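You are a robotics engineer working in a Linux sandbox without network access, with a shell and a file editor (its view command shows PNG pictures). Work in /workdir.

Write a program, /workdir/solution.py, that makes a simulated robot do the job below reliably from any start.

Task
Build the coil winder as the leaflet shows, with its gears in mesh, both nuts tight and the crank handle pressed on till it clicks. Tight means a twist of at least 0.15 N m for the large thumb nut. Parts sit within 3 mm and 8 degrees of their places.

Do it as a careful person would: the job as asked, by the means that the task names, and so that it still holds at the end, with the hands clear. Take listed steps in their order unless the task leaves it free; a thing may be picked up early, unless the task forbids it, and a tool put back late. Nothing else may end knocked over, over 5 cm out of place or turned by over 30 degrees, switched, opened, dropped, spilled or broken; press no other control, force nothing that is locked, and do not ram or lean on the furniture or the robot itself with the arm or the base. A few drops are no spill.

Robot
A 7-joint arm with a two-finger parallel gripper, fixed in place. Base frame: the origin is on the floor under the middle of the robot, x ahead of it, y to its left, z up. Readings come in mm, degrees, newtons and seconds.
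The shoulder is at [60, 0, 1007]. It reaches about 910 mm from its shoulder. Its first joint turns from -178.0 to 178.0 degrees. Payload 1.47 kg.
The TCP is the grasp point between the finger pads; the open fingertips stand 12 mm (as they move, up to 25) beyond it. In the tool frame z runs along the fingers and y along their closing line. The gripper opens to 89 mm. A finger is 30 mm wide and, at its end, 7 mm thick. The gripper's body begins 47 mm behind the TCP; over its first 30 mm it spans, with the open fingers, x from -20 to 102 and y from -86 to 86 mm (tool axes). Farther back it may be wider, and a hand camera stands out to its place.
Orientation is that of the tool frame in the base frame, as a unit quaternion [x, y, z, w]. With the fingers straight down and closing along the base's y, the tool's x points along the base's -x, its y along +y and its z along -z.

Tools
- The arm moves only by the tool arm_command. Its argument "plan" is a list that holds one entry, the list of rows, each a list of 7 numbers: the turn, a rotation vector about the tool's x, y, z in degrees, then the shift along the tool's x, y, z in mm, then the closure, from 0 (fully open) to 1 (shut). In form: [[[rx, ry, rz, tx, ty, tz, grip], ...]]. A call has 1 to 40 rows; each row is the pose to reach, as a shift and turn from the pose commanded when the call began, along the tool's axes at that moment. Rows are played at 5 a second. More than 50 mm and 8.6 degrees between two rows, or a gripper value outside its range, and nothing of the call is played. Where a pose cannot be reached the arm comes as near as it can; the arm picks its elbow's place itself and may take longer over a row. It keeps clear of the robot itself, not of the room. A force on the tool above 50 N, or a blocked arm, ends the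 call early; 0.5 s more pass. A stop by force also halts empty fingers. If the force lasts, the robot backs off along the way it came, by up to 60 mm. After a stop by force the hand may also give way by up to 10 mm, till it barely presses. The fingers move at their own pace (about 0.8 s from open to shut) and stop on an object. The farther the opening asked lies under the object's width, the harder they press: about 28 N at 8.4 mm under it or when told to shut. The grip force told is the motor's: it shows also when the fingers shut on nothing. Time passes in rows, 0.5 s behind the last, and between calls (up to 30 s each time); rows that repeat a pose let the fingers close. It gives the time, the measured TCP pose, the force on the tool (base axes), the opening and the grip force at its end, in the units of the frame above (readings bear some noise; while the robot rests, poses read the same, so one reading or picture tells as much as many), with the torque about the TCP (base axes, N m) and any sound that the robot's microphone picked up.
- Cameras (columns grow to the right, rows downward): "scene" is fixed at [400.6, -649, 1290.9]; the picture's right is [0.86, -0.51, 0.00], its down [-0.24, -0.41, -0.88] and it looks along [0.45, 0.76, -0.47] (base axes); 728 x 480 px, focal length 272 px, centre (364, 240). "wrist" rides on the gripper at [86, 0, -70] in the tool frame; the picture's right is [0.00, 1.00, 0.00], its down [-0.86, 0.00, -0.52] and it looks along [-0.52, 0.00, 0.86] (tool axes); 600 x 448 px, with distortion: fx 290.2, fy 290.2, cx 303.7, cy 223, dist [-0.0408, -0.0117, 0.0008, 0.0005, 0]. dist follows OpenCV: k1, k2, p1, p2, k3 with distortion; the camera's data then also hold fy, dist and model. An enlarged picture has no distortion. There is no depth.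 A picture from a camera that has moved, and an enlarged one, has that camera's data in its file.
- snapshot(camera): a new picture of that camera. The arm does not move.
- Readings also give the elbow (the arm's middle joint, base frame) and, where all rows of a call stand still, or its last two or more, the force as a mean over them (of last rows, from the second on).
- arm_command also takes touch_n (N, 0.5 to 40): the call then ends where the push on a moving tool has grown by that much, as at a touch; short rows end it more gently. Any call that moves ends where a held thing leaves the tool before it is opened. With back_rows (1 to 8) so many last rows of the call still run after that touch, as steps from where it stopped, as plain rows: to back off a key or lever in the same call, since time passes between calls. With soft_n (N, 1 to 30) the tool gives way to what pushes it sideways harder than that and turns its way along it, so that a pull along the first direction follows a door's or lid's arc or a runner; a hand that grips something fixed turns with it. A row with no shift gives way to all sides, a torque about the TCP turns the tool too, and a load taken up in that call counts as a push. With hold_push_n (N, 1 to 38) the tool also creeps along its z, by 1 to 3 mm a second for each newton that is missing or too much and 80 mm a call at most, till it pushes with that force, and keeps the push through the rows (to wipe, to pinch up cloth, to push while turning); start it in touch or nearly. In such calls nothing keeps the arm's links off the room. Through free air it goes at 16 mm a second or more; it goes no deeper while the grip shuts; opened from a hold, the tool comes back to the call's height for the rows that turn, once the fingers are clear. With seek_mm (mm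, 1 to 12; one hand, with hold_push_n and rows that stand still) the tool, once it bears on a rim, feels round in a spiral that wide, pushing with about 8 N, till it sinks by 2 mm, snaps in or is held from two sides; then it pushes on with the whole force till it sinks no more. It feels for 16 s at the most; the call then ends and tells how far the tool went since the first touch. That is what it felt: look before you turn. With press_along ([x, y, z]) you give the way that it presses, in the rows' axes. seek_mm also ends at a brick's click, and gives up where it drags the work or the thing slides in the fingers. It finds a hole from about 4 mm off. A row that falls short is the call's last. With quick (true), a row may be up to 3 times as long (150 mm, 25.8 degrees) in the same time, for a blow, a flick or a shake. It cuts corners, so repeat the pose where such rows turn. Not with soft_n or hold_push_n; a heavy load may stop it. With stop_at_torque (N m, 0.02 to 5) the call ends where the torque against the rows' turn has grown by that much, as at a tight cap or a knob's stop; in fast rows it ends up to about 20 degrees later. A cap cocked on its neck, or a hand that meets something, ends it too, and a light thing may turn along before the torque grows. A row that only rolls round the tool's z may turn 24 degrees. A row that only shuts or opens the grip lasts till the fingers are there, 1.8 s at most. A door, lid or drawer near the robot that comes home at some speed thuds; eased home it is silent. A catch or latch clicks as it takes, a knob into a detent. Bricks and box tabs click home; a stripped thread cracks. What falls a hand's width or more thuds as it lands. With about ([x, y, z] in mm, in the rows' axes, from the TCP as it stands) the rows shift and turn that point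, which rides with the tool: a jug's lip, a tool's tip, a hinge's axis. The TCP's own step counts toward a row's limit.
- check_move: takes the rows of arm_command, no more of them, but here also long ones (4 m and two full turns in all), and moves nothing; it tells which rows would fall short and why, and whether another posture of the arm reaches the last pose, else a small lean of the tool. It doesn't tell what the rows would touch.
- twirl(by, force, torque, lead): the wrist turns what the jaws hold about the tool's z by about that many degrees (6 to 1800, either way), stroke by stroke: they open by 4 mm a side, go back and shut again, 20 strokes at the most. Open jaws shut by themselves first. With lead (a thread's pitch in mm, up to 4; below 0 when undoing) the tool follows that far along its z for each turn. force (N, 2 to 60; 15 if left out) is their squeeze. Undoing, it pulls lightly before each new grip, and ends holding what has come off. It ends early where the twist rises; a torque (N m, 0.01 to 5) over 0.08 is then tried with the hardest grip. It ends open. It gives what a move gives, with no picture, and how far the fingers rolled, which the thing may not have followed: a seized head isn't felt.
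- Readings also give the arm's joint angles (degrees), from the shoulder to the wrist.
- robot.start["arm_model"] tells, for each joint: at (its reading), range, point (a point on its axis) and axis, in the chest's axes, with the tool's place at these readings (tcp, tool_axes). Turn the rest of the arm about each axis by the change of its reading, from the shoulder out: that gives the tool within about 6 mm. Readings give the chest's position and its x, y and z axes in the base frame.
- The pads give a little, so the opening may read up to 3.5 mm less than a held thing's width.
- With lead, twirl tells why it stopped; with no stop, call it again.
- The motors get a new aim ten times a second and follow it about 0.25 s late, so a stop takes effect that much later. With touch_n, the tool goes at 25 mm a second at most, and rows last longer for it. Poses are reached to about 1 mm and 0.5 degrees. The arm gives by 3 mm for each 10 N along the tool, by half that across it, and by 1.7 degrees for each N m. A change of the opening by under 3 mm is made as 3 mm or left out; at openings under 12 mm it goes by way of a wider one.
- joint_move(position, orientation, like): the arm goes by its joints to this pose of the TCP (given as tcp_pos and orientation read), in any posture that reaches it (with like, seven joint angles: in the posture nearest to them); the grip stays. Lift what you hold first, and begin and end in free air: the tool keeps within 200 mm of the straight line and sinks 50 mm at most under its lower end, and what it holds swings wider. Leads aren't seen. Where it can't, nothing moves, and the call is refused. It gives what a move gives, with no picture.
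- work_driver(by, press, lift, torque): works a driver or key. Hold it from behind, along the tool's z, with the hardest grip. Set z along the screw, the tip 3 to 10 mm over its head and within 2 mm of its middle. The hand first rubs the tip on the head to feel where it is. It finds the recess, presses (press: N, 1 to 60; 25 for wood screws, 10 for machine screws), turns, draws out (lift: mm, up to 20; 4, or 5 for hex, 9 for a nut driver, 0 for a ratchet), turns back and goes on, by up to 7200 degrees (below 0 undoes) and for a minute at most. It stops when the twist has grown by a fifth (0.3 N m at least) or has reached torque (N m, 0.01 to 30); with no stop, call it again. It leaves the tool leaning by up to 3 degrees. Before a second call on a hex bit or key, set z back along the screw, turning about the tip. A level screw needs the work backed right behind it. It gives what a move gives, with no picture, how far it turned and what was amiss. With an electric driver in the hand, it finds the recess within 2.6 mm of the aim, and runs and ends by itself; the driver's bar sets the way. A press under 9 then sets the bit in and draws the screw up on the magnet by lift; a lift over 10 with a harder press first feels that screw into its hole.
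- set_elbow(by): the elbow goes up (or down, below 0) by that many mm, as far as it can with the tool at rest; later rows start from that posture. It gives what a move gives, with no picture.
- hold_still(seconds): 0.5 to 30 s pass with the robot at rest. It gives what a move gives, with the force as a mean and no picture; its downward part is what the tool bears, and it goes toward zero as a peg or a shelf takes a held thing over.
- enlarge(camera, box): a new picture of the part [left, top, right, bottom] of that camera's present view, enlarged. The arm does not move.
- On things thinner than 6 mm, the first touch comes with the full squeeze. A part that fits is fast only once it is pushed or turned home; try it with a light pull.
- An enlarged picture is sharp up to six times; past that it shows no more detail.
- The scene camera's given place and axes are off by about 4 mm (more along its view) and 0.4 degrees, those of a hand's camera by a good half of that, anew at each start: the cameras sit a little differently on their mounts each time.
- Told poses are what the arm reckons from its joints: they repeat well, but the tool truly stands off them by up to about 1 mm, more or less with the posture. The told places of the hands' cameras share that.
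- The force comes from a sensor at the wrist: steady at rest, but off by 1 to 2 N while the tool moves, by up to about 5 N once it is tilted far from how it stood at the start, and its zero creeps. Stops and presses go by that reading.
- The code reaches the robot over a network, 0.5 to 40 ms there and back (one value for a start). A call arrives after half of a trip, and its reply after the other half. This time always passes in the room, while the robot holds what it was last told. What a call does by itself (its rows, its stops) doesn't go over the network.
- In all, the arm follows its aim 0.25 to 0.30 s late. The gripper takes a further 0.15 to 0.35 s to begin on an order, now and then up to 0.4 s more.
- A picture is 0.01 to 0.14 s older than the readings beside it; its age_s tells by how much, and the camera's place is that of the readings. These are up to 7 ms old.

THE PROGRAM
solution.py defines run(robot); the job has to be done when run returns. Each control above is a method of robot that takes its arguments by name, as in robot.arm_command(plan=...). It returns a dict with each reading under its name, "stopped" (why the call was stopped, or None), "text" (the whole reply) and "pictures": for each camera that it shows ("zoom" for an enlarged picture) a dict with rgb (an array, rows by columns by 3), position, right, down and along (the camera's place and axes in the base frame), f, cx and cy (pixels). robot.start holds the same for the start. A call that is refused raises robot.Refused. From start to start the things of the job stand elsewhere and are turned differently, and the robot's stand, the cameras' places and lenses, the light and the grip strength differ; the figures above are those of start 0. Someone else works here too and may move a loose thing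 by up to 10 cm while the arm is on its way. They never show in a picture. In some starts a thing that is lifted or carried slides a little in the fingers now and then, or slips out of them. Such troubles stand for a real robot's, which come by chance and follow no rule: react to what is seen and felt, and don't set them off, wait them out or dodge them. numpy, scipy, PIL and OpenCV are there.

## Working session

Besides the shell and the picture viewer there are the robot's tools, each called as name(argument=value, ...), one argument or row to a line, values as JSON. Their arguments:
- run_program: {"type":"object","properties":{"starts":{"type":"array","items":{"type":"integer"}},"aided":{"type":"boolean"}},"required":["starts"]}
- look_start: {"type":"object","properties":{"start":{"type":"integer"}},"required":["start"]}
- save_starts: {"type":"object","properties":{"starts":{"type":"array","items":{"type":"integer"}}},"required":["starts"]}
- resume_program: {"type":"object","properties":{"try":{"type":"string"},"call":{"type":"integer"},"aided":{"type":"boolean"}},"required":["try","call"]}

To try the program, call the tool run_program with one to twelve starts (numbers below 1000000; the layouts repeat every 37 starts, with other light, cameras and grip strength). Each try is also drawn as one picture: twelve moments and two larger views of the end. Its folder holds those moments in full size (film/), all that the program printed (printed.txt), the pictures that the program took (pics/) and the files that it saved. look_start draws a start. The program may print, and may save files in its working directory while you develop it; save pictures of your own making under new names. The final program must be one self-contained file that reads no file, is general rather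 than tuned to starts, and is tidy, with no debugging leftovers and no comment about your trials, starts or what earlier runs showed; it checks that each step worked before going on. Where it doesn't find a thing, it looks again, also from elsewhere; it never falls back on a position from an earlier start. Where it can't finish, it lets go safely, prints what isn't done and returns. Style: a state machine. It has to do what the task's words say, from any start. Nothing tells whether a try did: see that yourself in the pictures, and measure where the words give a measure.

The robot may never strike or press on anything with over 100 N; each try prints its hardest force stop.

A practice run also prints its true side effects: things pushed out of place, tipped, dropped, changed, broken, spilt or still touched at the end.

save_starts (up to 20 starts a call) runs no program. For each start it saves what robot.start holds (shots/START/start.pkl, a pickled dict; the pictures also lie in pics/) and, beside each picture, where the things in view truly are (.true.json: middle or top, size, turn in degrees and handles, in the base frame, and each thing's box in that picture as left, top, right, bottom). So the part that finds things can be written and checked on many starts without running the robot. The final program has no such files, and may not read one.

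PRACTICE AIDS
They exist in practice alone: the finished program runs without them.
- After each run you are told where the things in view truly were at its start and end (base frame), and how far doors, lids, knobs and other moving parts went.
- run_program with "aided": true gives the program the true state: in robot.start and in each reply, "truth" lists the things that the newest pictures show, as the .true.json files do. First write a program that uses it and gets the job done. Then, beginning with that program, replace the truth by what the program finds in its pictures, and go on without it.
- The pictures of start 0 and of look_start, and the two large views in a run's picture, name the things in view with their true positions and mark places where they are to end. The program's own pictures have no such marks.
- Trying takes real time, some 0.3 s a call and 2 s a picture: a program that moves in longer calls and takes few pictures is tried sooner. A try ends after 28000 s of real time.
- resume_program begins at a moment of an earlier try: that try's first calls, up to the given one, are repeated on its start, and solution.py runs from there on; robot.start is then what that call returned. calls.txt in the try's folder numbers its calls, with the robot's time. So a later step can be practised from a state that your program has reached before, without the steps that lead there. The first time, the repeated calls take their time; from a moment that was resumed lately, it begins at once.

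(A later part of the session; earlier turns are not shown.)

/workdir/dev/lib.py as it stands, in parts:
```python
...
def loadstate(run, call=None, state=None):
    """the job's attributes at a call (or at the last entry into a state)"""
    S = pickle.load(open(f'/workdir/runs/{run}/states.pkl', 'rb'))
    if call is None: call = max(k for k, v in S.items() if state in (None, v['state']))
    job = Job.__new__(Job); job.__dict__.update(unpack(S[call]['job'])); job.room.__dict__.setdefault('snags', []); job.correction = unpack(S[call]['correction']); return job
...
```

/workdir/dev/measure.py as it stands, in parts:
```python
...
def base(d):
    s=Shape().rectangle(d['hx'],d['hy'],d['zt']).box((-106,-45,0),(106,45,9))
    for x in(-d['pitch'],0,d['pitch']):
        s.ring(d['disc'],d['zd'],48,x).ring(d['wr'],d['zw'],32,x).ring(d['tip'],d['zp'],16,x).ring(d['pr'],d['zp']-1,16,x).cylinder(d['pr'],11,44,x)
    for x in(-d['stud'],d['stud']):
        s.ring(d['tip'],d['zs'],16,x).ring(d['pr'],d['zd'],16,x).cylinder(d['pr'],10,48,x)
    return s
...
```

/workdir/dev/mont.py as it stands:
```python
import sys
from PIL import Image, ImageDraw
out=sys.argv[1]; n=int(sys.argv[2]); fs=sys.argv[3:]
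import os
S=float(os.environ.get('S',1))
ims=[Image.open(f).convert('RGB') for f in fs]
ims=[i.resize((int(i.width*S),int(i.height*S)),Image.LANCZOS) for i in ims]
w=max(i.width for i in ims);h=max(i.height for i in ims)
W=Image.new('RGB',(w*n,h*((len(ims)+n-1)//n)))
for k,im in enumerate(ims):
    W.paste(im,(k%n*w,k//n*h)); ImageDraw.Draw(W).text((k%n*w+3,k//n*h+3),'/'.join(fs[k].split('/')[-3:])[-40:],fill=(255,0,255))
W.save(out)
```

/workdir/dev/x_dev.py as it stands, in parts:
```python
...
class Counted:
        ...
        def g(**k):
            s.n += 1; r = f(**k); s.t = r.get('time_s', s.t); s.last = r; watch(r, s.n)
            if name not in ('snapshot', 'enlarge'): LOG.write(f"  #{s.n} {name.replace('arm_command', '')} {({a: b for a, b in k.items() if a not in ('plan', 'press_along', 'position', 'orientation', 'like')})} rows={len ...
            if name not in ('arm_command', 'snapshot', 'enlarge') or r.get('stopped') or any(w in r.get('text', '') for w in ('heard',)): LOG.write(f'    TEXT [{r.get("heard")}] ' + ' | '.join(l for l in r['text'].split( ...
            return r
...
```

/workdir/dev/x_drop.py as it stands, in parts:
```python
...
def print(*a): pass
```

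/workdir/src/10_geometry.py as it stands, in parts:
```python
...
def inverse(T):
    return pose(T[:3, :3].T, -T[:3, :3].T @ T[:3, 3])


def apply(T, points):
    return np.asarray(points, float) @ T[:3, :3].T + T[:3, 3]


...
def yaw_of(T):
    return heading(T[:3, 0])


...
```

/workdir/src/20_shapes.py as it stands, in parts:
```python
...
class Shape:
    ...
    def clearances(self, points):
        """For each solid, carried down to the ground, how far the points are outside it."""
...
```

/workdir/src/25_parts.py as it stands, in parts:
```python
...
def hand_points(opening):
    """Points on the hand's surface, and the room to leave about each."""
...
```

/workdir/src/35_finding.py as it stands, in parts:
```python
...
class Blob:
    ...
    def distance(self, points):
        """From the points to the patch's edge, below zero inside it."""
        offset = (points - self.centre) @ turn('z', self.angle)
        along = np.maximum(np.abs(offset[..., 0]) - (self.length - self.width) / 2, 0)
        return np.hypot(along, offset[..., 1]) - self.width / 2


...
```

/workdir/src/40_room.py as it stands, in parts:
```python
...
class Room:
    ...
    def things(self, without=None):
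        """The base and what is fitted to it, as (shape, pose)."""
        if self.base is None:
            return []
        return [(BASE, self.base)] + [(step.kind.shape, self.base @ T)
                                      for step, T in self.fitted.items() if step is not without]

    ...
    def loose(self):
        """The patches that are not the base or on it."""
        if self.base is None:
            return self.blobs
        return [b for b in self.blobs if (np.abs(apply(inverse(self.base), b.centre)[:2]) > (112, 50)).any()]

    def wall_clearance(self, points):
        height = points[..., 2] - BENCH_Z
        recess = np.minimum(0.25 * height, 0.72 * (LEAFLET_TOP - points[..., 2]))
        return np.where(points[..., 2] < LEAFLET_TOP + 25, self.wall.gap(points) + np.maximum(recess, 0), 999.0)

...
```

```bash
cd /workdir; grep -n 'over 50\|above 50\|force stop\|too hard\|50 N' runs/030_start81/log.txt | cut -c1-260; cat runs/030_start81/printed.txt | tail -5; ls runs/030_start74/film; S=0.6 python3 dev/mont.py /tmp/m.png 3 runs/030_start75/fit168*.jpg runs/030_start74/fit223*.jpg runs/030_start74/fit264*.jpg; sed -n '672,722p' runs/030_start74/log.txt | grep -v fit_fallen | cut -c1-200
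```

```text
362:  #220  {'touch_n': 4.5} rows=8 t=348.4 p=[515.8, 359.8, 808.3] F=[0.1, 0.2, -1.7] M=[-0.13, 0.0, 0.04] w=22.4 q=[26, 31, 15, 103, -16, 45, -123] stopped in row 4: the force on the tool passed its limit at 50 N (the readings are from af
363:    TEXT [None] gripper_force: 27.6 | stops so far: 1, the hardest at 50 N
367:    TEXT [None] gripper_force: 28.1 | stops so far: 1, the hardest at 50 N
498:    TEXT [None] gripper_force: 22.7 | stops so far: 1, the hardest at 50 N
504:    TEXT [None] mean force: [-0.31, 0.1, -0.72] | gripper_force: 0.1 | stops so far: 1, the hardest at 50 N
531:    TEXT [None] gripper_force: 27.9 | stops so far: 1, the hardest at 50 N
538:    TEXT [None] gripper_force: 0.2 | out of reach, approached as far as the arm can: row 1 | stops so far: 1, the hardest at 50 N
556:    TEXT [None] gripper_force: 22.8 | stops so far: 1, the hardest at 50 N
562:    TEXT [None] mean force: [-0.26, 0.08, -0.5] | gripper_force: 0.1 | stops so far: 1, the hardest at 50 N
588:    TEXT [None] gripper_force: 28.5 | out of reach, approached as far as the arm can: row 1 | stops so far: 1, the hardest at 50 N
604:    TEXT [None] gripper_force: 27.8 | stops so far: 1, the hardest at 50 N
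813:    TEXT [None] gripper_force: 28.0 | stops so far: 1, the hardest at 50 N
842:    TEXT [None] gripper_force: 28.2 | out of reach, approached as far as the arm can: row 1 | stops so far: 1, the hardest at 50 N
846:    TEXT [None] gripper_force: 28.0 | stops so far: 1, the hardest at 50 N
874:    TEXT [None] gripper_force: 27.9 | stops so far: 1, the hardest at 50 N
888:    TEXT [None] gripper_force: 22.3 | stops so far: 1, the hardest at 50 N
900:    TEXT [snap] gripper_force: 22.1 | heard: snap | stops so far: 1, the hardest at 50 N
setback: the arm stopped on its way: stopped in row 6: the held thing left the tool; the c
setback: the arm stopped on its way: stopped in row 6: the held thing left the tool; the c
setback: the arm stopped on its way: stopped in row 5: the held thing left the tool; the c
the coil winder is built
00_0s.png
01_29s.png
02_71s.png
03_96s.png
04_146s.png
05_182s.png
06_266s.png
07_330s.png
08_464s.png
09_590s.png
10_786s.png
11_864s.png
SETBACK the fingers met something on their way to the handle
== call 420 t=730.0 recover the handle on the wheel
  #421  {} rows=2 t=731.0 p=[497.9, 176.7, 772.9] F=[1.0, -1.7, 1.8] M=[0.34, 0.05, -0.16] w=32.0 q=[39, 42, -4, 94, -26, 81, 151] 
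  #422  {} rows=8 t=733.1 p=[497.3, 176.9, 850.2] F=[0.9, -1.0, 0.1] M=[0.12, 0.09, -0.12] w=32.0 q=[40, 35, -4, 93, -26, 89, 147] 
  #423 hold_still {'seconds': 2} rows= t=735.7 p=[497.4, 176.9, 850.1] F=[0.8, -1.1, 0.0] M=[0.12, 0.09, -0.12] w=32.0 q=[40, 35, -4, 93, -26, 89, 147] 
    TEXT [None] mean force: [0.95, -1.16, 0.12] | gripper_force: 0.1
== call 424 t=735.7 locate the handle on the wheel
  #425  {} rows=40 t=744.5 p=[505.2, 217.6, 849.7] F=[0.1, -0.1, 0.6] M=[0.0, 0.02, -0.01] w=32.0 q=[9, 10, 15, 129, 11, 34, -55] 
  #426  {} rows=2 t=745.5 p=[504.7, 218.4, 828.9] F=[0.0, -0.2, 0.5] M=[0.02, 0.02, 0.0] w=32.0 q=[9, 12, 15, 130, 10, 30, -55] 
 fit229 fit_turned q=0.00 n=85 d=[0. 0. 0. 0. 0. 0.] at=[515.42 229.57 730.  ] yaw=-0.0 tilt=0.0
== call 428 t=745.5 locate the handle on the wheel
  #429  {} rows=15 t=750.1 p=[495.3, 166.6, 827.0] F=[0.6, -0.1, 0.6] M=[0.03, 0.08, -0.01] w=32.0 q=[14, 11, 7, 128, -2, 40, 2] 
 fit239 fit_turned q=0.11 n=154 d=[-0.47  0.29 -0.05 -0.   -0.    0.  ] at=[499.26 173.51 729.95] yaw=0.0 tilt=0.0
== call 431 t=750.1 pick the handle on the wheel
grasp 17.3 (np.float64(56.32771437649012), np.float64(0.0)) True 87.18914161537826
  #432  {} rows=17 t=758.4 p=[495.0, 167.6, 822.5] F=[0.5, -0.3, 0.2] M=[0.05, 0.08, -0.01] w=32.0 q=[10, 12, 12, 128, -4, 40, -53] 
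  #433  {'touch_n': 6} rows=13 t=761.6 p=[495.0, 167.5, 757.4] F=[0.3, -0.5, 0.4] M=[0.08, 0.04, -0.01] w=32.0 q=[10, 21, 10, 129, -7, 30, -51] 
  #434  {} rows=2 t=762.5 p=[495.0, 167.5, 757.7] F=[0.4, -0.5, 0.1] M=[0.08, 0.07, -0.01] w=32.0 q=[10, 21, 10, 129, -7, 30, -51] 
  #435  {} rows=2 t=763.5 p=[495.0, 167.5, 757.7] F=[0.3, -0.5, 0.3] M=[0.08, 0.05, 0.0] w=32.0 q=[10, 21, 10, 129, -8, 30, -51] 
 fit249 pick q=0.85 n=167 d=[-0.61 -0.22 -0.65 -0.03  0.01 -0.13] at=[491.76 153.97 737.51] yaw=77.8 tilt=87.2
  #437  {} rows=2 t=764.9 p=[495.2, 166.8, 757.9] F=[0.2, -0.3, 0.3] M=[0.03, 0.03, -0.01] w=17.9 q=[10, 21, 11, 129, -7, 30, -52] 
  #438  {} rows=7 t=766.8 p=[495.2, 167.5, 822.7] F=[0.1, -0.3, 0.0] M=[0.04, 0.02, -0.01] w=17.9 q=[8, 12, 13, 128, -4, 40, -54] 
 fit250 fit_held q=0.73 n=129 d=[-0.17  0.18  0.   -0.22  1.27 -0.  ] at=[492.09 154.12 802.15] yaw=102.5 tilt=87.2
== call 439 t=766.8 set_down the handle on the wheel
  #440  {} rows=15 t=770.5 p=[404.3, 368.0, 822.8] F=[0.1, -0.3, 0.3] M=[0.05, 0.02, -0.01] w=17.9 q=[29, 18, 19, 120, -11, 42, -3] 
 fit251 fit_held q=0.74 n=129 d=[-0.02  0.   -0.04  0.81  1.14 -0.  ] at=[397.17 356.53 802.46] yaw=79.1 tilt=86.9
  #442  {'touch_n': 6} rows=12 t=773.5 p=[404.0, 368.6, 765.5] F=[0.3, -0.3, 0.2] M=[0.06, 0.04, -0.01] w=17.9 q=[32, 26, 16, 121, -17, 35, 2] 
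  #443  {'touch_n': 2} rows=18 t=776.6 p=[404.1, 368.9, 757.8] F=[-0.1, -0.5, 0.7] M=[0.06, -0.01, -0.01] w=17.9 q=[32, 27, 16, 121, -17, 34, 3] stopped in row 13: the force on the tool changed by as 
    TEXT [None] gripper_force: 27.7
  TRUTH black crank handle [399.0, 372.0, 738.0] yaw 151.0 tilt 88
  #444  {} rows=2 t=778.1 p=[404.1, 368.9, 757.8] F=[0.3, -0.3, 0.1] M=[0.06, 0.04, -0.01] w=32.4 q=[32, 27, 16, 121, -17, 34, 3] 
  #445  {} rows=7 t=780.1 p=[403.7, 368.6, 823.1] F=[0.2, -0.3, 0.2] M=[0.05, 0.04, -0.01] w=32.4 q=[30, 18, 19, 120, -12, 42, -1] 
== call 446 t=780.1 locate the handle on the wheel
```

View /tmp/m.png

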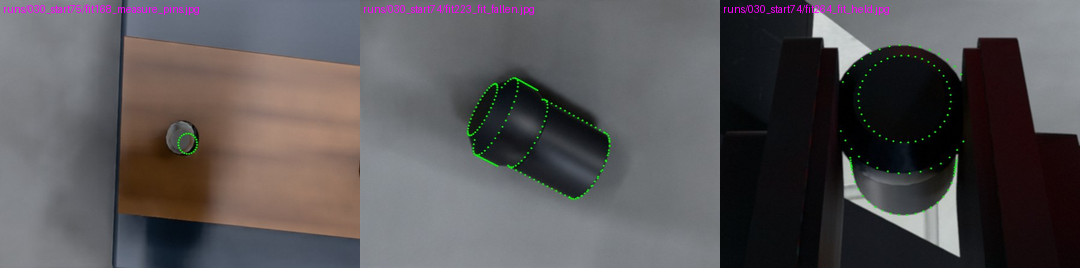

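```bash
cd /workdir; sed -n '362,368p' runs/030_start81/log.txt | cut -c1-330; cat src/40_room.py
```

```text
  #220  {'touch_n': 4.5} rows=8 t=348.4 p=[515.8, 359.8, 808.3] F=[0.1, 0.2, -1.7] M=[-0.13, 0.0, 0.04] w=22.4 q=[26, 31, 15, 103, -16, 45, -123] stopped in row 4: the force on the tool passed its limit at 50 N (the readings are from af
    TEXT [None] gripper_force: 27.6 | stops so far: 1, the hardest at 50 N
left 5.359701160772374
== call 220 t=348.4 screw the nut at the orange end
  #221  {'stop_at_torque': 0.12} rows=37 t=349.5 p=[515.7, 359.9, 808.3] F=[-1.2, -0.4, -0.8] M=[-0.01, -0.01, 0.01] w=22.4 q=[26, 31, 15, 103, -16, 45, -120] stopped in row 3: the torque grew by the amount asked; the commanded pose is now the measu
    TEXT [None] gripper_force: 28.1 | stops so far: 1, the hardest at 50 N
  #222  {} rows=2 t=350.9 p=[515.8, 359.9, 808.3] F=[-0.2, -0.2, -0.1] M=[0.0, -0.03, 0.02] w=32.5 q=[26, 31, 15, 103, -16, 45, -120] 
# ---------------------------------------------------------------- where the hand can go

SHOULDER = np.array([60.0, 0.0, 1007.0])
LONGEST = 643.0  # from the shoulder to the wrist joint, a little short of the straight arm
HEIGHTS = {'red': 26, 'orange': 45, 'yellow': 33, 'teal': 22, 'blue': 32, 'purple': 12, 'white': 26, 'black': 18}
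HOVER = 65.0


def wrist_joint(tools):
    """From the shoulder to the wrist joint, which lies 76 mm beside the tool's axis; for one pose or many."""
    axis = tools[..., :3, 2]
    offset = tools[..., :3, 3] - 247 * axis - SHOULDER
    beside = offset - (offset * axis).sum(-1, keepdims=True) * axis
    return offset - 76 * beside / np.linalg.norm(beside, axis=-1, keepdims=True)


def stretch(tools):
    return np.linalg.norm(wrist_joint(tools), axis=-1)


def wrist_bend(tools):
    """About how far the tool is bent down or aside from the forearm, with the elbow up; the wrist flips below 0."""
    wrist = wrist_joint(tools)
    length, flat = np.linalg.norm(wrist, axis=-1), np.linalg.norm(wrist[..., :2], axis=-1)
    corner = np.arccos(np.clip((351.2 ** 2 + length ** 2 - 297.7 ** 2) / (2 * 351.2 * length), -1, 1))
    slope = np.arctan2(wrist[..., 2], flat) - corner - math.radians(12.7)
    outward = (wrist[..., :2] * tools[..., :2, 2]).sum(-1) / flat
    aside = np.arccos(np.minimum(np.hypot(outward, tools[..., 2, 2]), 1))
    down = slope + np.pi / 2 - np.arctan2(outward, -tools[..., 2, 2])
    return np.degrees(down * np.cos(aside) + 0.45 * aside)


def hand_angles(tools):
    """The camera's direction, counted from straight away from the robot, and the lean."""
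    outward = tools[..., :2, 3] - SHOULDER[:2]
    yaw = np.arctan2(tools[..., 1, 1], tools[..., 0, 1]) + np.pi / 2
    lean = np.arctan2(tools[..., 0, 2] * np.cos(yaw) + tools[..., 1, 2] * np.sin(yaw), -tools[..., 2, 2])
    return wrap(np.degrees(yaw - np.arctan2(outward[..., 1], outward[..., 0]))), np.degrees(lean)


def hand_at(position, twist, lean):
    return pose(hand_rotation(heading(position - SHOULDER) + twist, lean), position)


def carried(tools, points):
    """Points of the tool frame, in the base frame for each of many tool poses."""
    return points @ tools[..., :3, :3].swapaxes(-1, -2) + tools[..., None, :3, 3]


def shortfall(clearance, wanted, least):
    """A cost that is 0 with the wanted clearance, 1 with the least, and endless below that."""
    return np.where(clearance < least, np.inf, (np.maximum(wanted - clearance, 0) / (wanted - least)) ** 2)


class Room:
    """What is known to stand about.

    fitted holds each fitted part's pose on the base, snags the tool poses that proved to be blocked.
    """

    def __init__(self):
        self.wall = None
        self.blobs = []
        self.base = None
        self.fitted = {}
        self.snags = []

    def things(self, without=None):
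        """The base and what is fitted to it, as (shape, pose)."""
        if self.base is None:
            return []
        return [(BASE, self.base)] + [(step.kind.shape, self.base @ T)
                                      for step, T in self.fitted.items() if step is not without]

    def assembly(self):
        """The base and what is fitted to it as one shape, without what depends on how the parts are turned."""
        shape = Shape().include(BASE, np.zeros(3)).rectangle(105.5, 44.5, 12, 100).rectangle(106, 45, 0.3)
        for step, T in self.fitted.items():
            shape.include(step.kind.rough, T[:3, 3])
        return shape

    def ceiling(self):
        """A height that is well over everything on the bench."""
        return BENCH_Z + 15 + max([51] + [T[2, 3] + step.kind.height for step, T in self.fitted.items()])

    def loose(self):
        """The patches that are not the base or on it."""
        if self.base is None:
            return self.blobs
        return [b for b in self.blobs if (np.abs(apply(inverse(self.base), b.centre)[:2]) > (112, 50)).any()]

    def wall_clearance(self, points):
        height = points[..., 2] - BENCH_Z
        recess = np.minimum(0.25 * height, 0.72 * (LEAFLET_TOP - points[..., 2]))
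        return np.where(points[..., 2] < LEAFLET_TOP + 25, self.wall.gap(points) + np.maximum(recess, 0), 999.0)

    def cost(self, tools, opening, own=None):
        """How awkward each of the tool poses is, coming from above; endless where it cannot be.

        own is a point on the part that is being taken, which is no obstacle.
        """
        tools = np.asarray(tools)
        raised = pose(None, HOVER * UP) @ tools
        twist, lean = hand_angles(tools)
        cost = shortfall(LONGEST - stretch(tools), 25, 0) + shortfall(LONGEST + 4 - stretch(raised), 10, 0)
        cost += shortfall(145 - np.abs(twist), 130, 0) + np.minimum((lean * np.sin(np.radians(twist)) / 25) ** 2, 2.5)
        cost += 6 * shortfall(wrist_bend(tools), 26, 6)
        for snag in self.snags:
            cost += 8 * (np.abs(tools - snag) < (0.3, 0.3, 0.3, 6)).all((1, 2))
        possible = np.isfinite(cost)
        local, pad = hand_points(opening)
        points = carried(tools[possible], local)
        to_wall = np.minimum(self.wall_clearance(points), self.wall_clearance(points + HOVER * UP))
        crowding = 2 * shortfall((to_wall - pad).min(1), 25, 3)
        crowding += shortfall((points[..., 2] - pad - BENCH_Z).min(1), 0.6, 0.5)
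        for shape, T in self.things():
            for clearance in shape.clearances(apply(inverse(T), points)):
                crowding += shortfall((clearance - pad).min(1), 6, 0.5)
        for blob in self.loose():
            if own is None or blob.distance(own) > 3:
                height = 18 if blob.length > 150 else HEIGHTS[blob.colour]
                clearance = np.maximum(blob.distance(points), points[..., 2] - BENCH_Z - height) - pad
                crowding += 4 * (np.maximum(8 - clearance.min(1), 0) / 10) ** 3
        cost[possible] += crowding
        return cost

    def cleared(self, tool, points, floor):
        """The tool pose, shifted until these points of its frame are above floor and off the wall, in reach."""
        tool = shifted(tool, max(0.0, floor - apply(tool, points)[:, 2].min()) * UP)
        for _ in range(12):
            short = 15 - self.wall_clearance(apply(tool, points)).min()
            tool = shifted(tool, -max(short, 0.0) * self.wall.normal)
            over = stretch(tool) - LONGEST - 4
            if over <= 0:
                break
            tool = shifted(tool, -(over + 0.5) * direction(heading(tool[:3, 3] - SHOULDER)))
        return tool

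    def route(self, start, goal, points):
        """Ways from start to goal for the hand and its load: up, across, and down."""
        floor = self.ceiling()
        ends = [shifted(T, max(0.0, floor - apply(T, points)[:, 2].min()) * UP) for T in (start, goal)]
        first, last = (np.r_[T[:3, 3], hand_angles(T)] for T in ends)
        count = 2 + int(max(np.linalg.norm((last - first)[:3]) / 40, np.abs(last - first)[3:].max() / 8))
        across = []
        for *position, twist, lean in np.linspace(first, last, count + 1)[1:-1]:
            tools = [hand_at(np.array(position), twist, share * lean) for share in np.linspace(1, 0, 11)]
            across.append(self.cleared(next((T for T in tools if wrist_bend(T) > 12), tools[-1]), points, floor))
        return [ends[0]], across + [ends[1]], [goal]

    def seats(self, step):
        """The poses in which the step's part fits at its place, and a cost for each."""
        kind, foot = step.kind, np.array([step.x, 0.0, step.seat])
        mate = self.fitted.get(step.mate)
        if kind is PLATE:
            yaws = np.array([0.0, 180.0])
        elif kind in (TEAL, YELLOW):
            yaws = np.arange(0, 360, 30.0) - yaw_of(mate) * 26 / 12
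        elif kind in (WHEEL, BOBBIN):
            yaws = np.arange(0, 360, 60.0) + yaw_of(mate)
        else:
            yaws = np.arange(0, 360, 10.0)
        if kind is HANDLE:
            foot = apply(mate, (CRANK, 0, 12))
        unlike_leaflet = {ORANGE: 0.3 * (yaws % 60 > 0), WHEEL: np.abs(wrap(yaws - 180)) / 100}.get(kind, 0 * yaws)
        return np.array([self.base @ upright(foot, yaw) for yaw in yaws]), unlike_leaflet

    def seat_like(self, step, T):
        """The one of the step's seats that is turned most like T."""
        return min(self.seats(step)[0], key=lambda seat: abs(wrap(yaw_of(seat) - yaw_of(T))))
```

```bash
cd /workdir; grep -H 'passed its limit' runs/0[23]*/log.txt | sed 's/runs.//; s/.log.txt//; s/ M=.*stopped in/ /; s/(the readings.*//' | cut -c1-200; grep -h -o 'the hardest at [0-9]* N' runs/0[23]*/log.txt | sort | uniq -c
```

```text
022_start7:  #106  {} rows=29 t=190.2 p=[524.0, 340.7, 836.9] F=[-4.7, -4.3, 8.8]  row 24: the force on the tool passed its limit at 51 N 
029_start46:  #756  {} rows=5 t=1147.5 p=[495.8, 340.4, 839.1] F=[-0.7, -0.6, 4.9]  row 4: the force on the tool passed its limit at 52 N 
029_start46:  #817  {} rows=5 t=1284.8 p=[495.5, 341.5, 838.5] F=[-0.7, -0.5, 4.4]  row 4: the force on the tool passed its limit at 51 N 
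029_start46:  #861  {} rows=5 t=1380.6 p=[497.5, 339.6, 838.4] F=[-0.5, -1.1, 5.0]  row 5: the force on the tool passed its limit at 50 N 
029_start46:  #883  {} rows=5 t=1427.8 p=[496.7, 340.8, 838.4] F=[-0.4, -1.3, 4.5]  row 4: the force on the tool passed its limit at 51 N 
029_start46:  #927  {} rows=5 t=1522.9 p=[497.4, 341.4, 838.7] F=[-0.4, 0.0, 5.0]  row 5: the force on the tool passed its limit at 51 N 
029_start49:  #574  {} rows=5 t=911.8 p=[529.7, 234.4, 838.8] F=[-0.2, -0.9, 1.4]  row 5: the force on the tool passed its limit at 50 N 
029_start49:  #616  {} rows=5 t=983.5 p=[529.0, 235.1, 839.1] F=[-0.6, -1.6, 2.0]  row 5: the force on the tool passed its limit at 50 N 
029_start49:  #637  {} rows=5 t=1018.8 p=[528.3, 235.1, 838.9] F=[-0.7, -1.3, 2.0]  row 5: the force on the tool passed its limit at 50 N 
029_start49:  #679  {} rows=5 t=1091.2 p=[527.3, 234.6, 839.6] F=[0.4, -0.6, 2.0]  row 5: the force on the tool passed its limit at 50 N 
030_start81:  #220  {'touch_n': 4.5} rows=8 t=348.4 p=[515.8, 359.8, 808.3] F=[0.1, 0.2, -1.7]  row 4: the force on the tool passed its limit at 50 N 
     43 the hardest at 50 N
      1 the hardest at 51 N
     21 the hardest at 52 N
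```

```bash
cd /workdir; cat src/45_grasps.py
```

```text
# ---------------------------------------------------------------- choosing grasps

YAWS = np.arange(0, 360, 10.0)
LEANS = (-32, -25, -12, 0, 15, 30, 45, 58, 65)  # farther either way, the camera or the wrist meets the bench


class Grasp:
    """A tool pose at which to take a part across width, with the fingers opened wider by play.

    With rests (poses, and a cost for each), the part is set down at one of them and taken anew.
    """

    def __init__(self, cost=np.inf, tool=None, width=0, play=PLAY, rests=None):
        self.cost, self.tool, self.width, self.play, self.rests = cost, tool, width, play, rests
        self.opening = round(width + play)


def cost_of(grasp):
    return grasp.cost


def standing_hold(kind, lean, floor, along=0.0, roll=0.0):
    """The tool's pose on a standing part that has the camera on its +x side, with the fingertips at floor."""
    rotation = turn('x', roll) @ hand_rotation(0, lean)
    height = floor + 8 * math.cos(math.radians(lean)) + 15 * abs(math.sin(math.radians(lean)))
    along += math.copysign(np.clip(0.4 * (abs(lean) - 15), 0, 7), lean)  # keeps the part on the pads' lower corner
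    return pose(rotation, (along, 0, height) - rotation @ (0, 0, tip_reach(kind.width) - 8))


def around(foot, yaws):
    return np.array([upright(foot, yaw) for yaw in yaws])


def standing_grasps(room, kind, T, leans, hemmed_in=False):
    """For each way to hold the part standing at T: the hold, the play, the tool poses and their costs."""
    foot, floor, yaws, variants = T[:3, 3], kind.floor, YAWS, [(0, 0, PLAY)]
    if kind is PLATE:
        floor, yaws = max(floor, BENCH_Z + 1.2 - foot[2]), np.array([0, 180])
        variants = list(itertools.product((0, -8, 8, -16, 16), (0, -5, 5, -9, 9, -13, 13), [PLAY]))
    elif hemmed_in:
        variants += [(along, 0, SNUG_PLAY) for along in (0, -9, 9)]
    for lean, (along, roll, play) in itertools.product(leans, variants):
        if kind is PLATE or along * lean <= 0 or abs(lean) <= 15:
            hold = standing_hold(kind, lean, floor, along, roll)
            tools = around(foot, yaw_of(T) + yaws) @ hold
            awkwardness = (lean / 12) ** 2 + (along / 8) ** 2 + (roll / 5) ** 2 + (PLAY - play) / 5
            yield hold, play, tools, room.cost(tools, round(kind.width + play), foot) + awkwardness


def release_opening(kind):
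    return round(kind.width + 9)


def stroke(room, foot, hold):
    """The tool poses of the longest clockwise turn of a nut at foot, and a cost for it."""
    yaws = heading(foot - SHOULDER) - heading(hold[:3, 1]) - 90 + np.arange(135, -136, -7.5)
    tools = around(foot, yaws) @ hold
    costs = room.cost(tools, release_opening(NUT))
    runs = [list(run) for free, run in itertools.groupby(range(len(yaws)), lambda k: costs[k] < 9) if free]
    run = max(runs, key=len, default=[])
    return tools[run], (costs[run].mean() / 2 + 40 / len(run) if len(run) > 4 else np.inf)


def direct_grasp(room, step, T):
    """The best grasp of the part standing at T with which it can also be put in its place."""
    kind, best = step.kind, Grasp()
    seats, seat_costs = room.seats(step)
    foot, turns = seats[0, :3, 3], np.array([yaw_of(seat) - yaw_of(T) for seat in seats])
    for hold, _, tools, costs in standing_grasps(room, kind, T, (0, 4, 8, 12, 16, 20, -5, -10, -15, 25, 30, 35, 40)):
        if costs.min() >= best.cost:
            continue
        if kind is NUT:
            at_place = np.full(72, stroke(room, foot, hold)[1])
        else:
            at_place = room.cost(around(foot, np.arange(0, 360, 5.0)) @ hold, release_opening(kind))
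        for tool, cost in zip(tools, costs):
            yaws = heading(tool[:3, 1]) + 90 + turns
            cost += (at_place[np.round(yaws / 5).astype(int) % 72] + seat_costs).min()
            if cost < best.cost:
                best = Grasp(cost, tool, kind.width)
    return best


def free_spots(room, kind, point):
    """Clear places on the bench for the part that is now at point, near it or the base, with a cost for each."""
    sideways = np.cross(UP, room.wall.normal)
    ends = sorted([point @ sideways, room.base[:3, 3] @ sideways])
    spots = np.array([(room.wall.distance - gap) * room.wall.normal + s * sideways + BENCH_Z * UP
                      for gap in range(90, 300, 20) for s in np.arange(ends[0] - 160, ends[1] + 161, 20)])
    clearance = np.min([list(BASE.clearances(apply(inverse(room.base), spots)))[-1]] +
                       [blob.distance(spots) for blob in room.loose() if blob.distance(point) > 3], axis=0)
    radius = np.linalg.norm(spots[:, :2] - SHOULDER[:2], axis=1)
    costs = shortfall(clearance - kind.radius, 45, 15) + shortfall(715 - radius, 40, 0)
    costs += shortfall(radius, 520, 380) + shortfall(room.wall.gap(spots), 140, 60)
    costs += np.linalg.norm(spots - point, axis=1) / 300
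    chosen = []
    for k in np.argsort(costs):
        if np.isfinite(costs[k]) and all(apart(spots[k], spot) > 35 for spot, _ in chosen):
            chosen.append((spots[k], costs[k]))
    return chosen[:16]


def rests_at(kind, spot, rotation):
    """The poses in which a part with this rotation, however spun, touches the bench at spot."""
    return np.array([kind.resting(spot, turn('z', yaw) @ rotation) for yaw in YAWS])


def best_rest(room, kind, T, options, sequel=None):
    """The best of the options, each a Grasp of the part at T and the tool's rotation for setting it down.

    sequel gives for poses of the part the cost of going on from there.
    """
    best, middle = Grasp(), kind.middle(T)
    spots = free_spots(room, kind, middle)
    for grasp, rotation in sorted(options, key=lambda option: option[0].cost):
        for spot, spot_cost in spots:
            if grasp.cost + spot_cost < best.cost:
                hold = inverse(T) @ grasp.tool
                rests = rests_at(kind, spot, rotation @ hold[:3, :3].T)
                later = sequel(rests) if sequel else np.zeros(len(rests))
                cost = grasp.cost + spot_cost + (later + room.cost(rests @ hold, grasp.opening, middle)).min()
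                if cost < best.cost:
                    best = Grasp(cost, grasp.tool, grasp.width, grasp.play, (rests, later))
    return best


def fetching_grasp(room, kind, T):
    """The best grasp of the part standing at T with which it can be set down in the open, within easy reach."""
    grasps = standing_grasps(room, kind, T, (0, 10, 20, 25, 30, 35, 40, 45, -10, -20), hemmed_in=True)
    options = [(Grasp(costs.min(), tools[costs.argmin()], kind.width, play), hold[:3, :3])
               for hold, play, tools, costs in grasps]
    return best_rest(room, kind, T, options)


def girth_grasps(kind, T, rotation, turned, cost=0.0):
    """Grasps with this rotation that have the widest girth of the part at T between the pads, the best first.

    The fingertips keep off the bench, also once the part has been turned by the rotation turned.
    """
    girth = np.unique([z for _, _, radius, z0, z1 in kind.rough.cylinders if radius > kind.radius - 1.1
                       for z in range(math.ceil(z0), math.ceil(z1))]) + 0.5 - kind.height / 2
    middles = np.array(list(itertools.product(range(-34, 35), [0], range(-34, 35))), float)
    points = middles[:, None] + girth[:, None] * (T[:3, 2] @ rotation)
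    depth = np.minimum(15 - np.abs(points[..., 0]), 14 - np.abs(points[..., 2] + 14))
    overlap = np.minimum(np.clip(depth / 5, 0, 1).sum(1), 14) - 0.01 * np.linalg.norm(middles + 10 * UP, axis=1)
    for R, margin in ((np.eye(3), 1.0), (turned, 2.0)):
        up, lowest = (R @ rotation)[2], ((kind.hull - kind.height / 2 * UP) @ (R @ T[:3, :3])[2]).min()
        overlap[-15 * abs(up[0]) - middles @ up - lowest < margin] = 0
    grasps = []
    for offset in (0, -4, 4, -8, 8, -12, 12):
        row = overlap * (middles[:, 0] == middles[overlap.argmax(), 0] + offset)
        position = kind.middle(T) - rotation @ (middles[row.argmax()] + tip_reach(2 * kind.radius) * UP)
        grasps += [Grasp(cost + 8 / row.max() + abs(offset) / 8 + (PLAY - play) / 5, pose(rotation, position),
                         2 * kind.radius, play) for play in (PLAY, SNUG_PLAY) if row.max() > 0.7]
    return sorted(grasps, key=cost_of)


def righting_grasps(kind, T):
    """Sets of like grasps of the fallen part at T, each with the tool's rotation for setting it down.

    That has it so nearly upright that it settles on its foot, or on its side if it is upside down.
    """
    tilt, towards = tilt_of(T), heading(T[:3, 2])
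    steady = 0.55 * math.degrees(math.atan2(kind.radius, kind.height / 2))
    for side, lean in itertools.product((1, -1), LEANS):
        most, rotation = LEANS[-1] - lean if side > 0 else lean - LEANS[0], hand_rotation(towards + 90 - 90 * side, lean)
        lefts = [max(tilt - most, 60)] if tilt > 130 else [left for left in (0, steady / 2, steady) if left < tilt]
        for left in lefts:
            if tilt - left < most + 0.5 and left < 111:
                turned = rotation_of(math.radians(left - tilt) * direction(towards + 90))
                cost = max(left - 90, 0) / 4 if tilt > 130 else 5 * (left / steady) ** 2
                yield girth_grasps(kind, T, rotation, turned, cost), turned @ rotation


def shifting_grasps(kind, T):
    """Sets of like grasps with which the fallen part at T can be carried as it is: by its girth, or by its ends."""
    towards = heading(T[:3, 2])
    for side, lean in itertools.product((0, 180), LEANS[1:-2]):
        yield girth_grasps(kind, T, hand_rotation(towards + side, lean), np.eye(3))
    if kind.plain and abs(tilt_of(T) - 90) < 10:
        middle = kind.middle(T) + (1.5 + tip_reach(kind.height) - kind.radius) * UP
        for side in (90, -90):
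            yield [Grasp(3 + abs(along) / 5 + (PLAY - play) / 5,
                         pose(hand_rotation(towards + side), middle + along * direction(towards + 90)), kind.height, play)
                   for along in (0, -10, 10) for play in (PLAY, SNUG_PLAY)]


def fallen_grasp(room, kind, T):
    """The best grasp of the fallen part at T with which it can be righted, or else be laid down more handily."""
    middle = kind.middle(T)
    ends = [T, kind.reversed(T)] if kind.two_ended else [T]
    rightings = [(grasps, rotation) for end in ends for grasps, rotation in righting_grasps(kind, end) if grasps]
    easiest = sorted((grasps[0] for grasps, _ in rightings), key=cost_of)[:6]

    def freest(grasps):
        best = Grasp()
        for grasp in grasps:
            if grasp.cost < best.cost:
                tools = [spun(grasp.tool, yaw, middle) for yaw in (YAWS if tilt_of(T) > 175 else [0])]
                costs = grasp.cost + room.cost(tools, grasp.opening, middle)
                best = min(best, Grasp(costs.min(), tools[costs.argmin()], grasp.width, grasp.play), key=cost_of)
        return best

    def sequel(rests):
        return 14 + np.min([grasp.cost + room.cost(rests @ inverse(T) @ grasp.tool, grasp.opening, middle)
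                            for grasp in easiest], axis=0)

    best = best_rest(room, kind, T, [(freest(grasps), rotation) for grasps, rotation in rightings])
    if best.cost > 20 and easiest:
        shiftings = [grasp for grasp in sorted(map(freest, shifting_grasps(kind, T)), key=cost_of)[:3] if grasp.width]
        shifting = best_rest(room, kind, T, [(grasp, grasp.tool[:3, :3]) for grasp in shiftings], sequel)
        best = min(best, shifting, key=cost_of)
    return best


def choose_grasp(room, step, T):
    if tilt_of(T) > 20:
        return fallen_grasp(room, step.kind, T)
    grasp = direct_grasp(room, step, T)
    if grasp.cost > 12:
        fetch = fetching_grasp(room, step.kind, T)
        if fetch.rests and fetch.cost + 8 + direct_grasp(room, step, fetch.rests[0][0]).cost < grasp.cost:
            return fetch
    return grasp


def pressing_pose(room, point):
    """The best pose in which the shut fingertips rest on the point."""
    holds = [pose(hand_rotation(0, lean)) @ pose(None, (0, 0, -tip_reach(0))) for lean in (0, 3, 6, 9, 12, 16)]
    tools = np.concatenate([around(point, YAWS) @ hold for hold in holds])
    costs = room.cost(pose(None, 12 * UP) @ tools, 14) + (hand_angles(tools)[1] / 6) ** 2
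    return tools[costs.argmin()]
```

```bash
cd /workdir; cat src/25_parts.py | sed -n '1,400p' | grep -n -A48 'def finger_shape' | cut -c1-150; cat > /tmp/a.py <<'E'
exec(open('/workdir/dev/lib.py').read())
job=loadstate('030_start74',call=411); room=job.room; g=job.grasp
print(g.tool, g.opening, room.base[:3,3], yaw_of(room.base))
local,pad=hand_points(g.opening); pts=apply(g.tool,local)
for (shape,T),name in zip(room.things(),['base']+[s.name for s in room.fitted]):
    for c in shape.clearances(apply(inverse(T),pts)):
        k=(c-pad).argmin()
        if (c-pad)[k]<25: print(name,round((c-pad)[k],1),local[k],pad[k],pts[k])
k=(pts[:,2]-pad).argmin(); print('bench',pts[k],local[k],pad[k])
print('wall',(room.wall_clearance(pts)-pad).min())
for b in room.loose(): print(b.colour,b.centre,round(b.length), round(np.min(b.distance(pts)-pad)))
E
python3 /tmp/a.py
```

```text
193:def finger_shape(opening):
194-    shape, tip, half = Shape(), tip_reach(opening), opening / 2
195-    for width, thickness, start, end in ((15, 7, 0, 20), (15, 14, 20, 40), (18, 30, 40, 56), (20, 46, 56, 100)):
196-        shape.box((-width, half, tip - end), (width, half + thickness, tip - start))
197-        shape.box((-width, -half - thickness, tip - end), (width, -half, tip - start))
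198-    return shape.box((-35, -70, -110), (35, 70, -50))
199-
200-
201-@functools.lru_cache(maxsize=None)
202-def hand_points(opening):
203-    """Points on the hand's surface, and the room to leave about each."""
204-    tip, half = tip_reach(max(opening - 9, 0)), opening / 2
205-    fingers, body = [], []
206-    for side in (-1, 1):
207-        for back, thickness, width in ((0, 7, 15), (10, 7, 15), (20, 9, 15), (30, 14, 15), (42, 24, 18), (56, 38, 20)):
208-            fingers += itertools.product(np.linspace(-width, width, 5), (side * half, side * (half + thickness)),
209-                                         [tip - back])
210-        body += itertools.product((-20, 20), (0, side * (half + 42)), (-47, -77))
211-        body += itertools.product((40, 70, 102), (0, side * 25, side * 50), (-47, -100))
212-    body += [48 * direction(a) - back * UP for a in range(0, 360, 45) for back in (100, 150, 200, 250, 300)]
213-    return np.array(fingers + body, float), np.r_[np.zeros(len(fingers)), np.full(len(body), 7.0)]
[[ -0.15  -0.98  -0.15 497.2 ]
 [ -0.69   0.22  -0.69 176.38]
 [  0.71   0.    -0.71 759.32]
 [  0.     0.     0.     1.  ]] 32 [540.44 340.31 730.  ] -95.48211503552443
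base 24.9 [-20.   0. -77.] 7.0 [512.13 243.32 799.63]
base 20.2 [-20.   0. -77.] 7.0 [512.13 243.32 799.63]
the yellow gear on the riser 22.7 [ -48.    0. -100.] 7.0 [519.98 278.52 796.09]
the yellow gear on the riser 17.5 [ -48.    0. -100.] 7.0 [519.98 278.52 796.09]
the pillar at the yellow end 24.6 [-20.   0. -47.] 7.0 [507.51 222.62 778.42]
the pillar at the yellow end 24.9 [-20.   0. -47.] 7.0 [507.51 222.62 778.42]
the top plate 11.9 [-20.   0. -47.] 7.0 [507.51 222.62 778.42]
the nut at the yellow end 9.7 [-20.   0. -77.] 7.0 [512.13 243.32 799.63]
the nut at the yellow end 11.5 [-20.   0. -77.] 7.0 [512.13 243.32 799.63]
the bobbin on the yellow gear 9.9 [ -48.    0. -100.] 7.0 [519.98 278.52 796.09]
the bobbin on the yellow gear 13.2 [ -48.    0. -100.] 7.0 [519.98 278.52 796.09]
the bobbin on the yellow gear 2.9 [ -48.    0. -100.] 7.0 [519.98 278.52 796.09]
bench [511.3  166.08 731.13] [-15.   -16.    24.88] 0.0
wall 97.60467751602388
blue [ 587.7 -188.8  730. ] 13 308
yellow [625.84 132.69 730.  ] 16 71
blue [ 586.89 -233.72  730.  ] 14 351
yellow [612.43  26.78 730.  ] 17 111
white [ 605.57 -160.87  730.  ] 20 281
yellow [ 533.68 -255.98  730.  ] 25 364
blue [ 587.22 -279.56  730.  ] 16 396
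white [ 422.99 -201.53  730.  ] 14 332
black [499.32 167.72 730.  ] 30 -14
red [ 587.13 -311.71  730.  ] 21 431
white [ 423.1  -244.93  730.  ] 15 374
blue [ 586.82 -324.26  730.  ] 16 440
red [ 530.48 -173.05  730.  ] 23 288
blue [ 531.73 -212.87  730.  ] 23 328
white [ 423.84 -287.52  730.  ] 16 415
white [ 422.58 -331.57  730.  ] 15 459
blue [528.89 225.47 730.  ] 77 -4
yellow [ 496.33 -460.41  730.  ] 48 558
black [ 536.26 -162.97  730.  ] 19 277
yellow [594.87  85.39 730.  ] 124 32
white [656.   743.17 730.  ] 27 325
white [565.39 738.3  730.  ] 29 305
orange [ 588.37 -508.77  730.  ] 22 623
orange [ 493.56 -509.73  730.  ] 23 622
yellow [334.1  296.02 730.  ] 74 101
yellow [337.01 536.81 730.  ] 98 172
yellow [336.29 452.78 730.  ] 77 141
```

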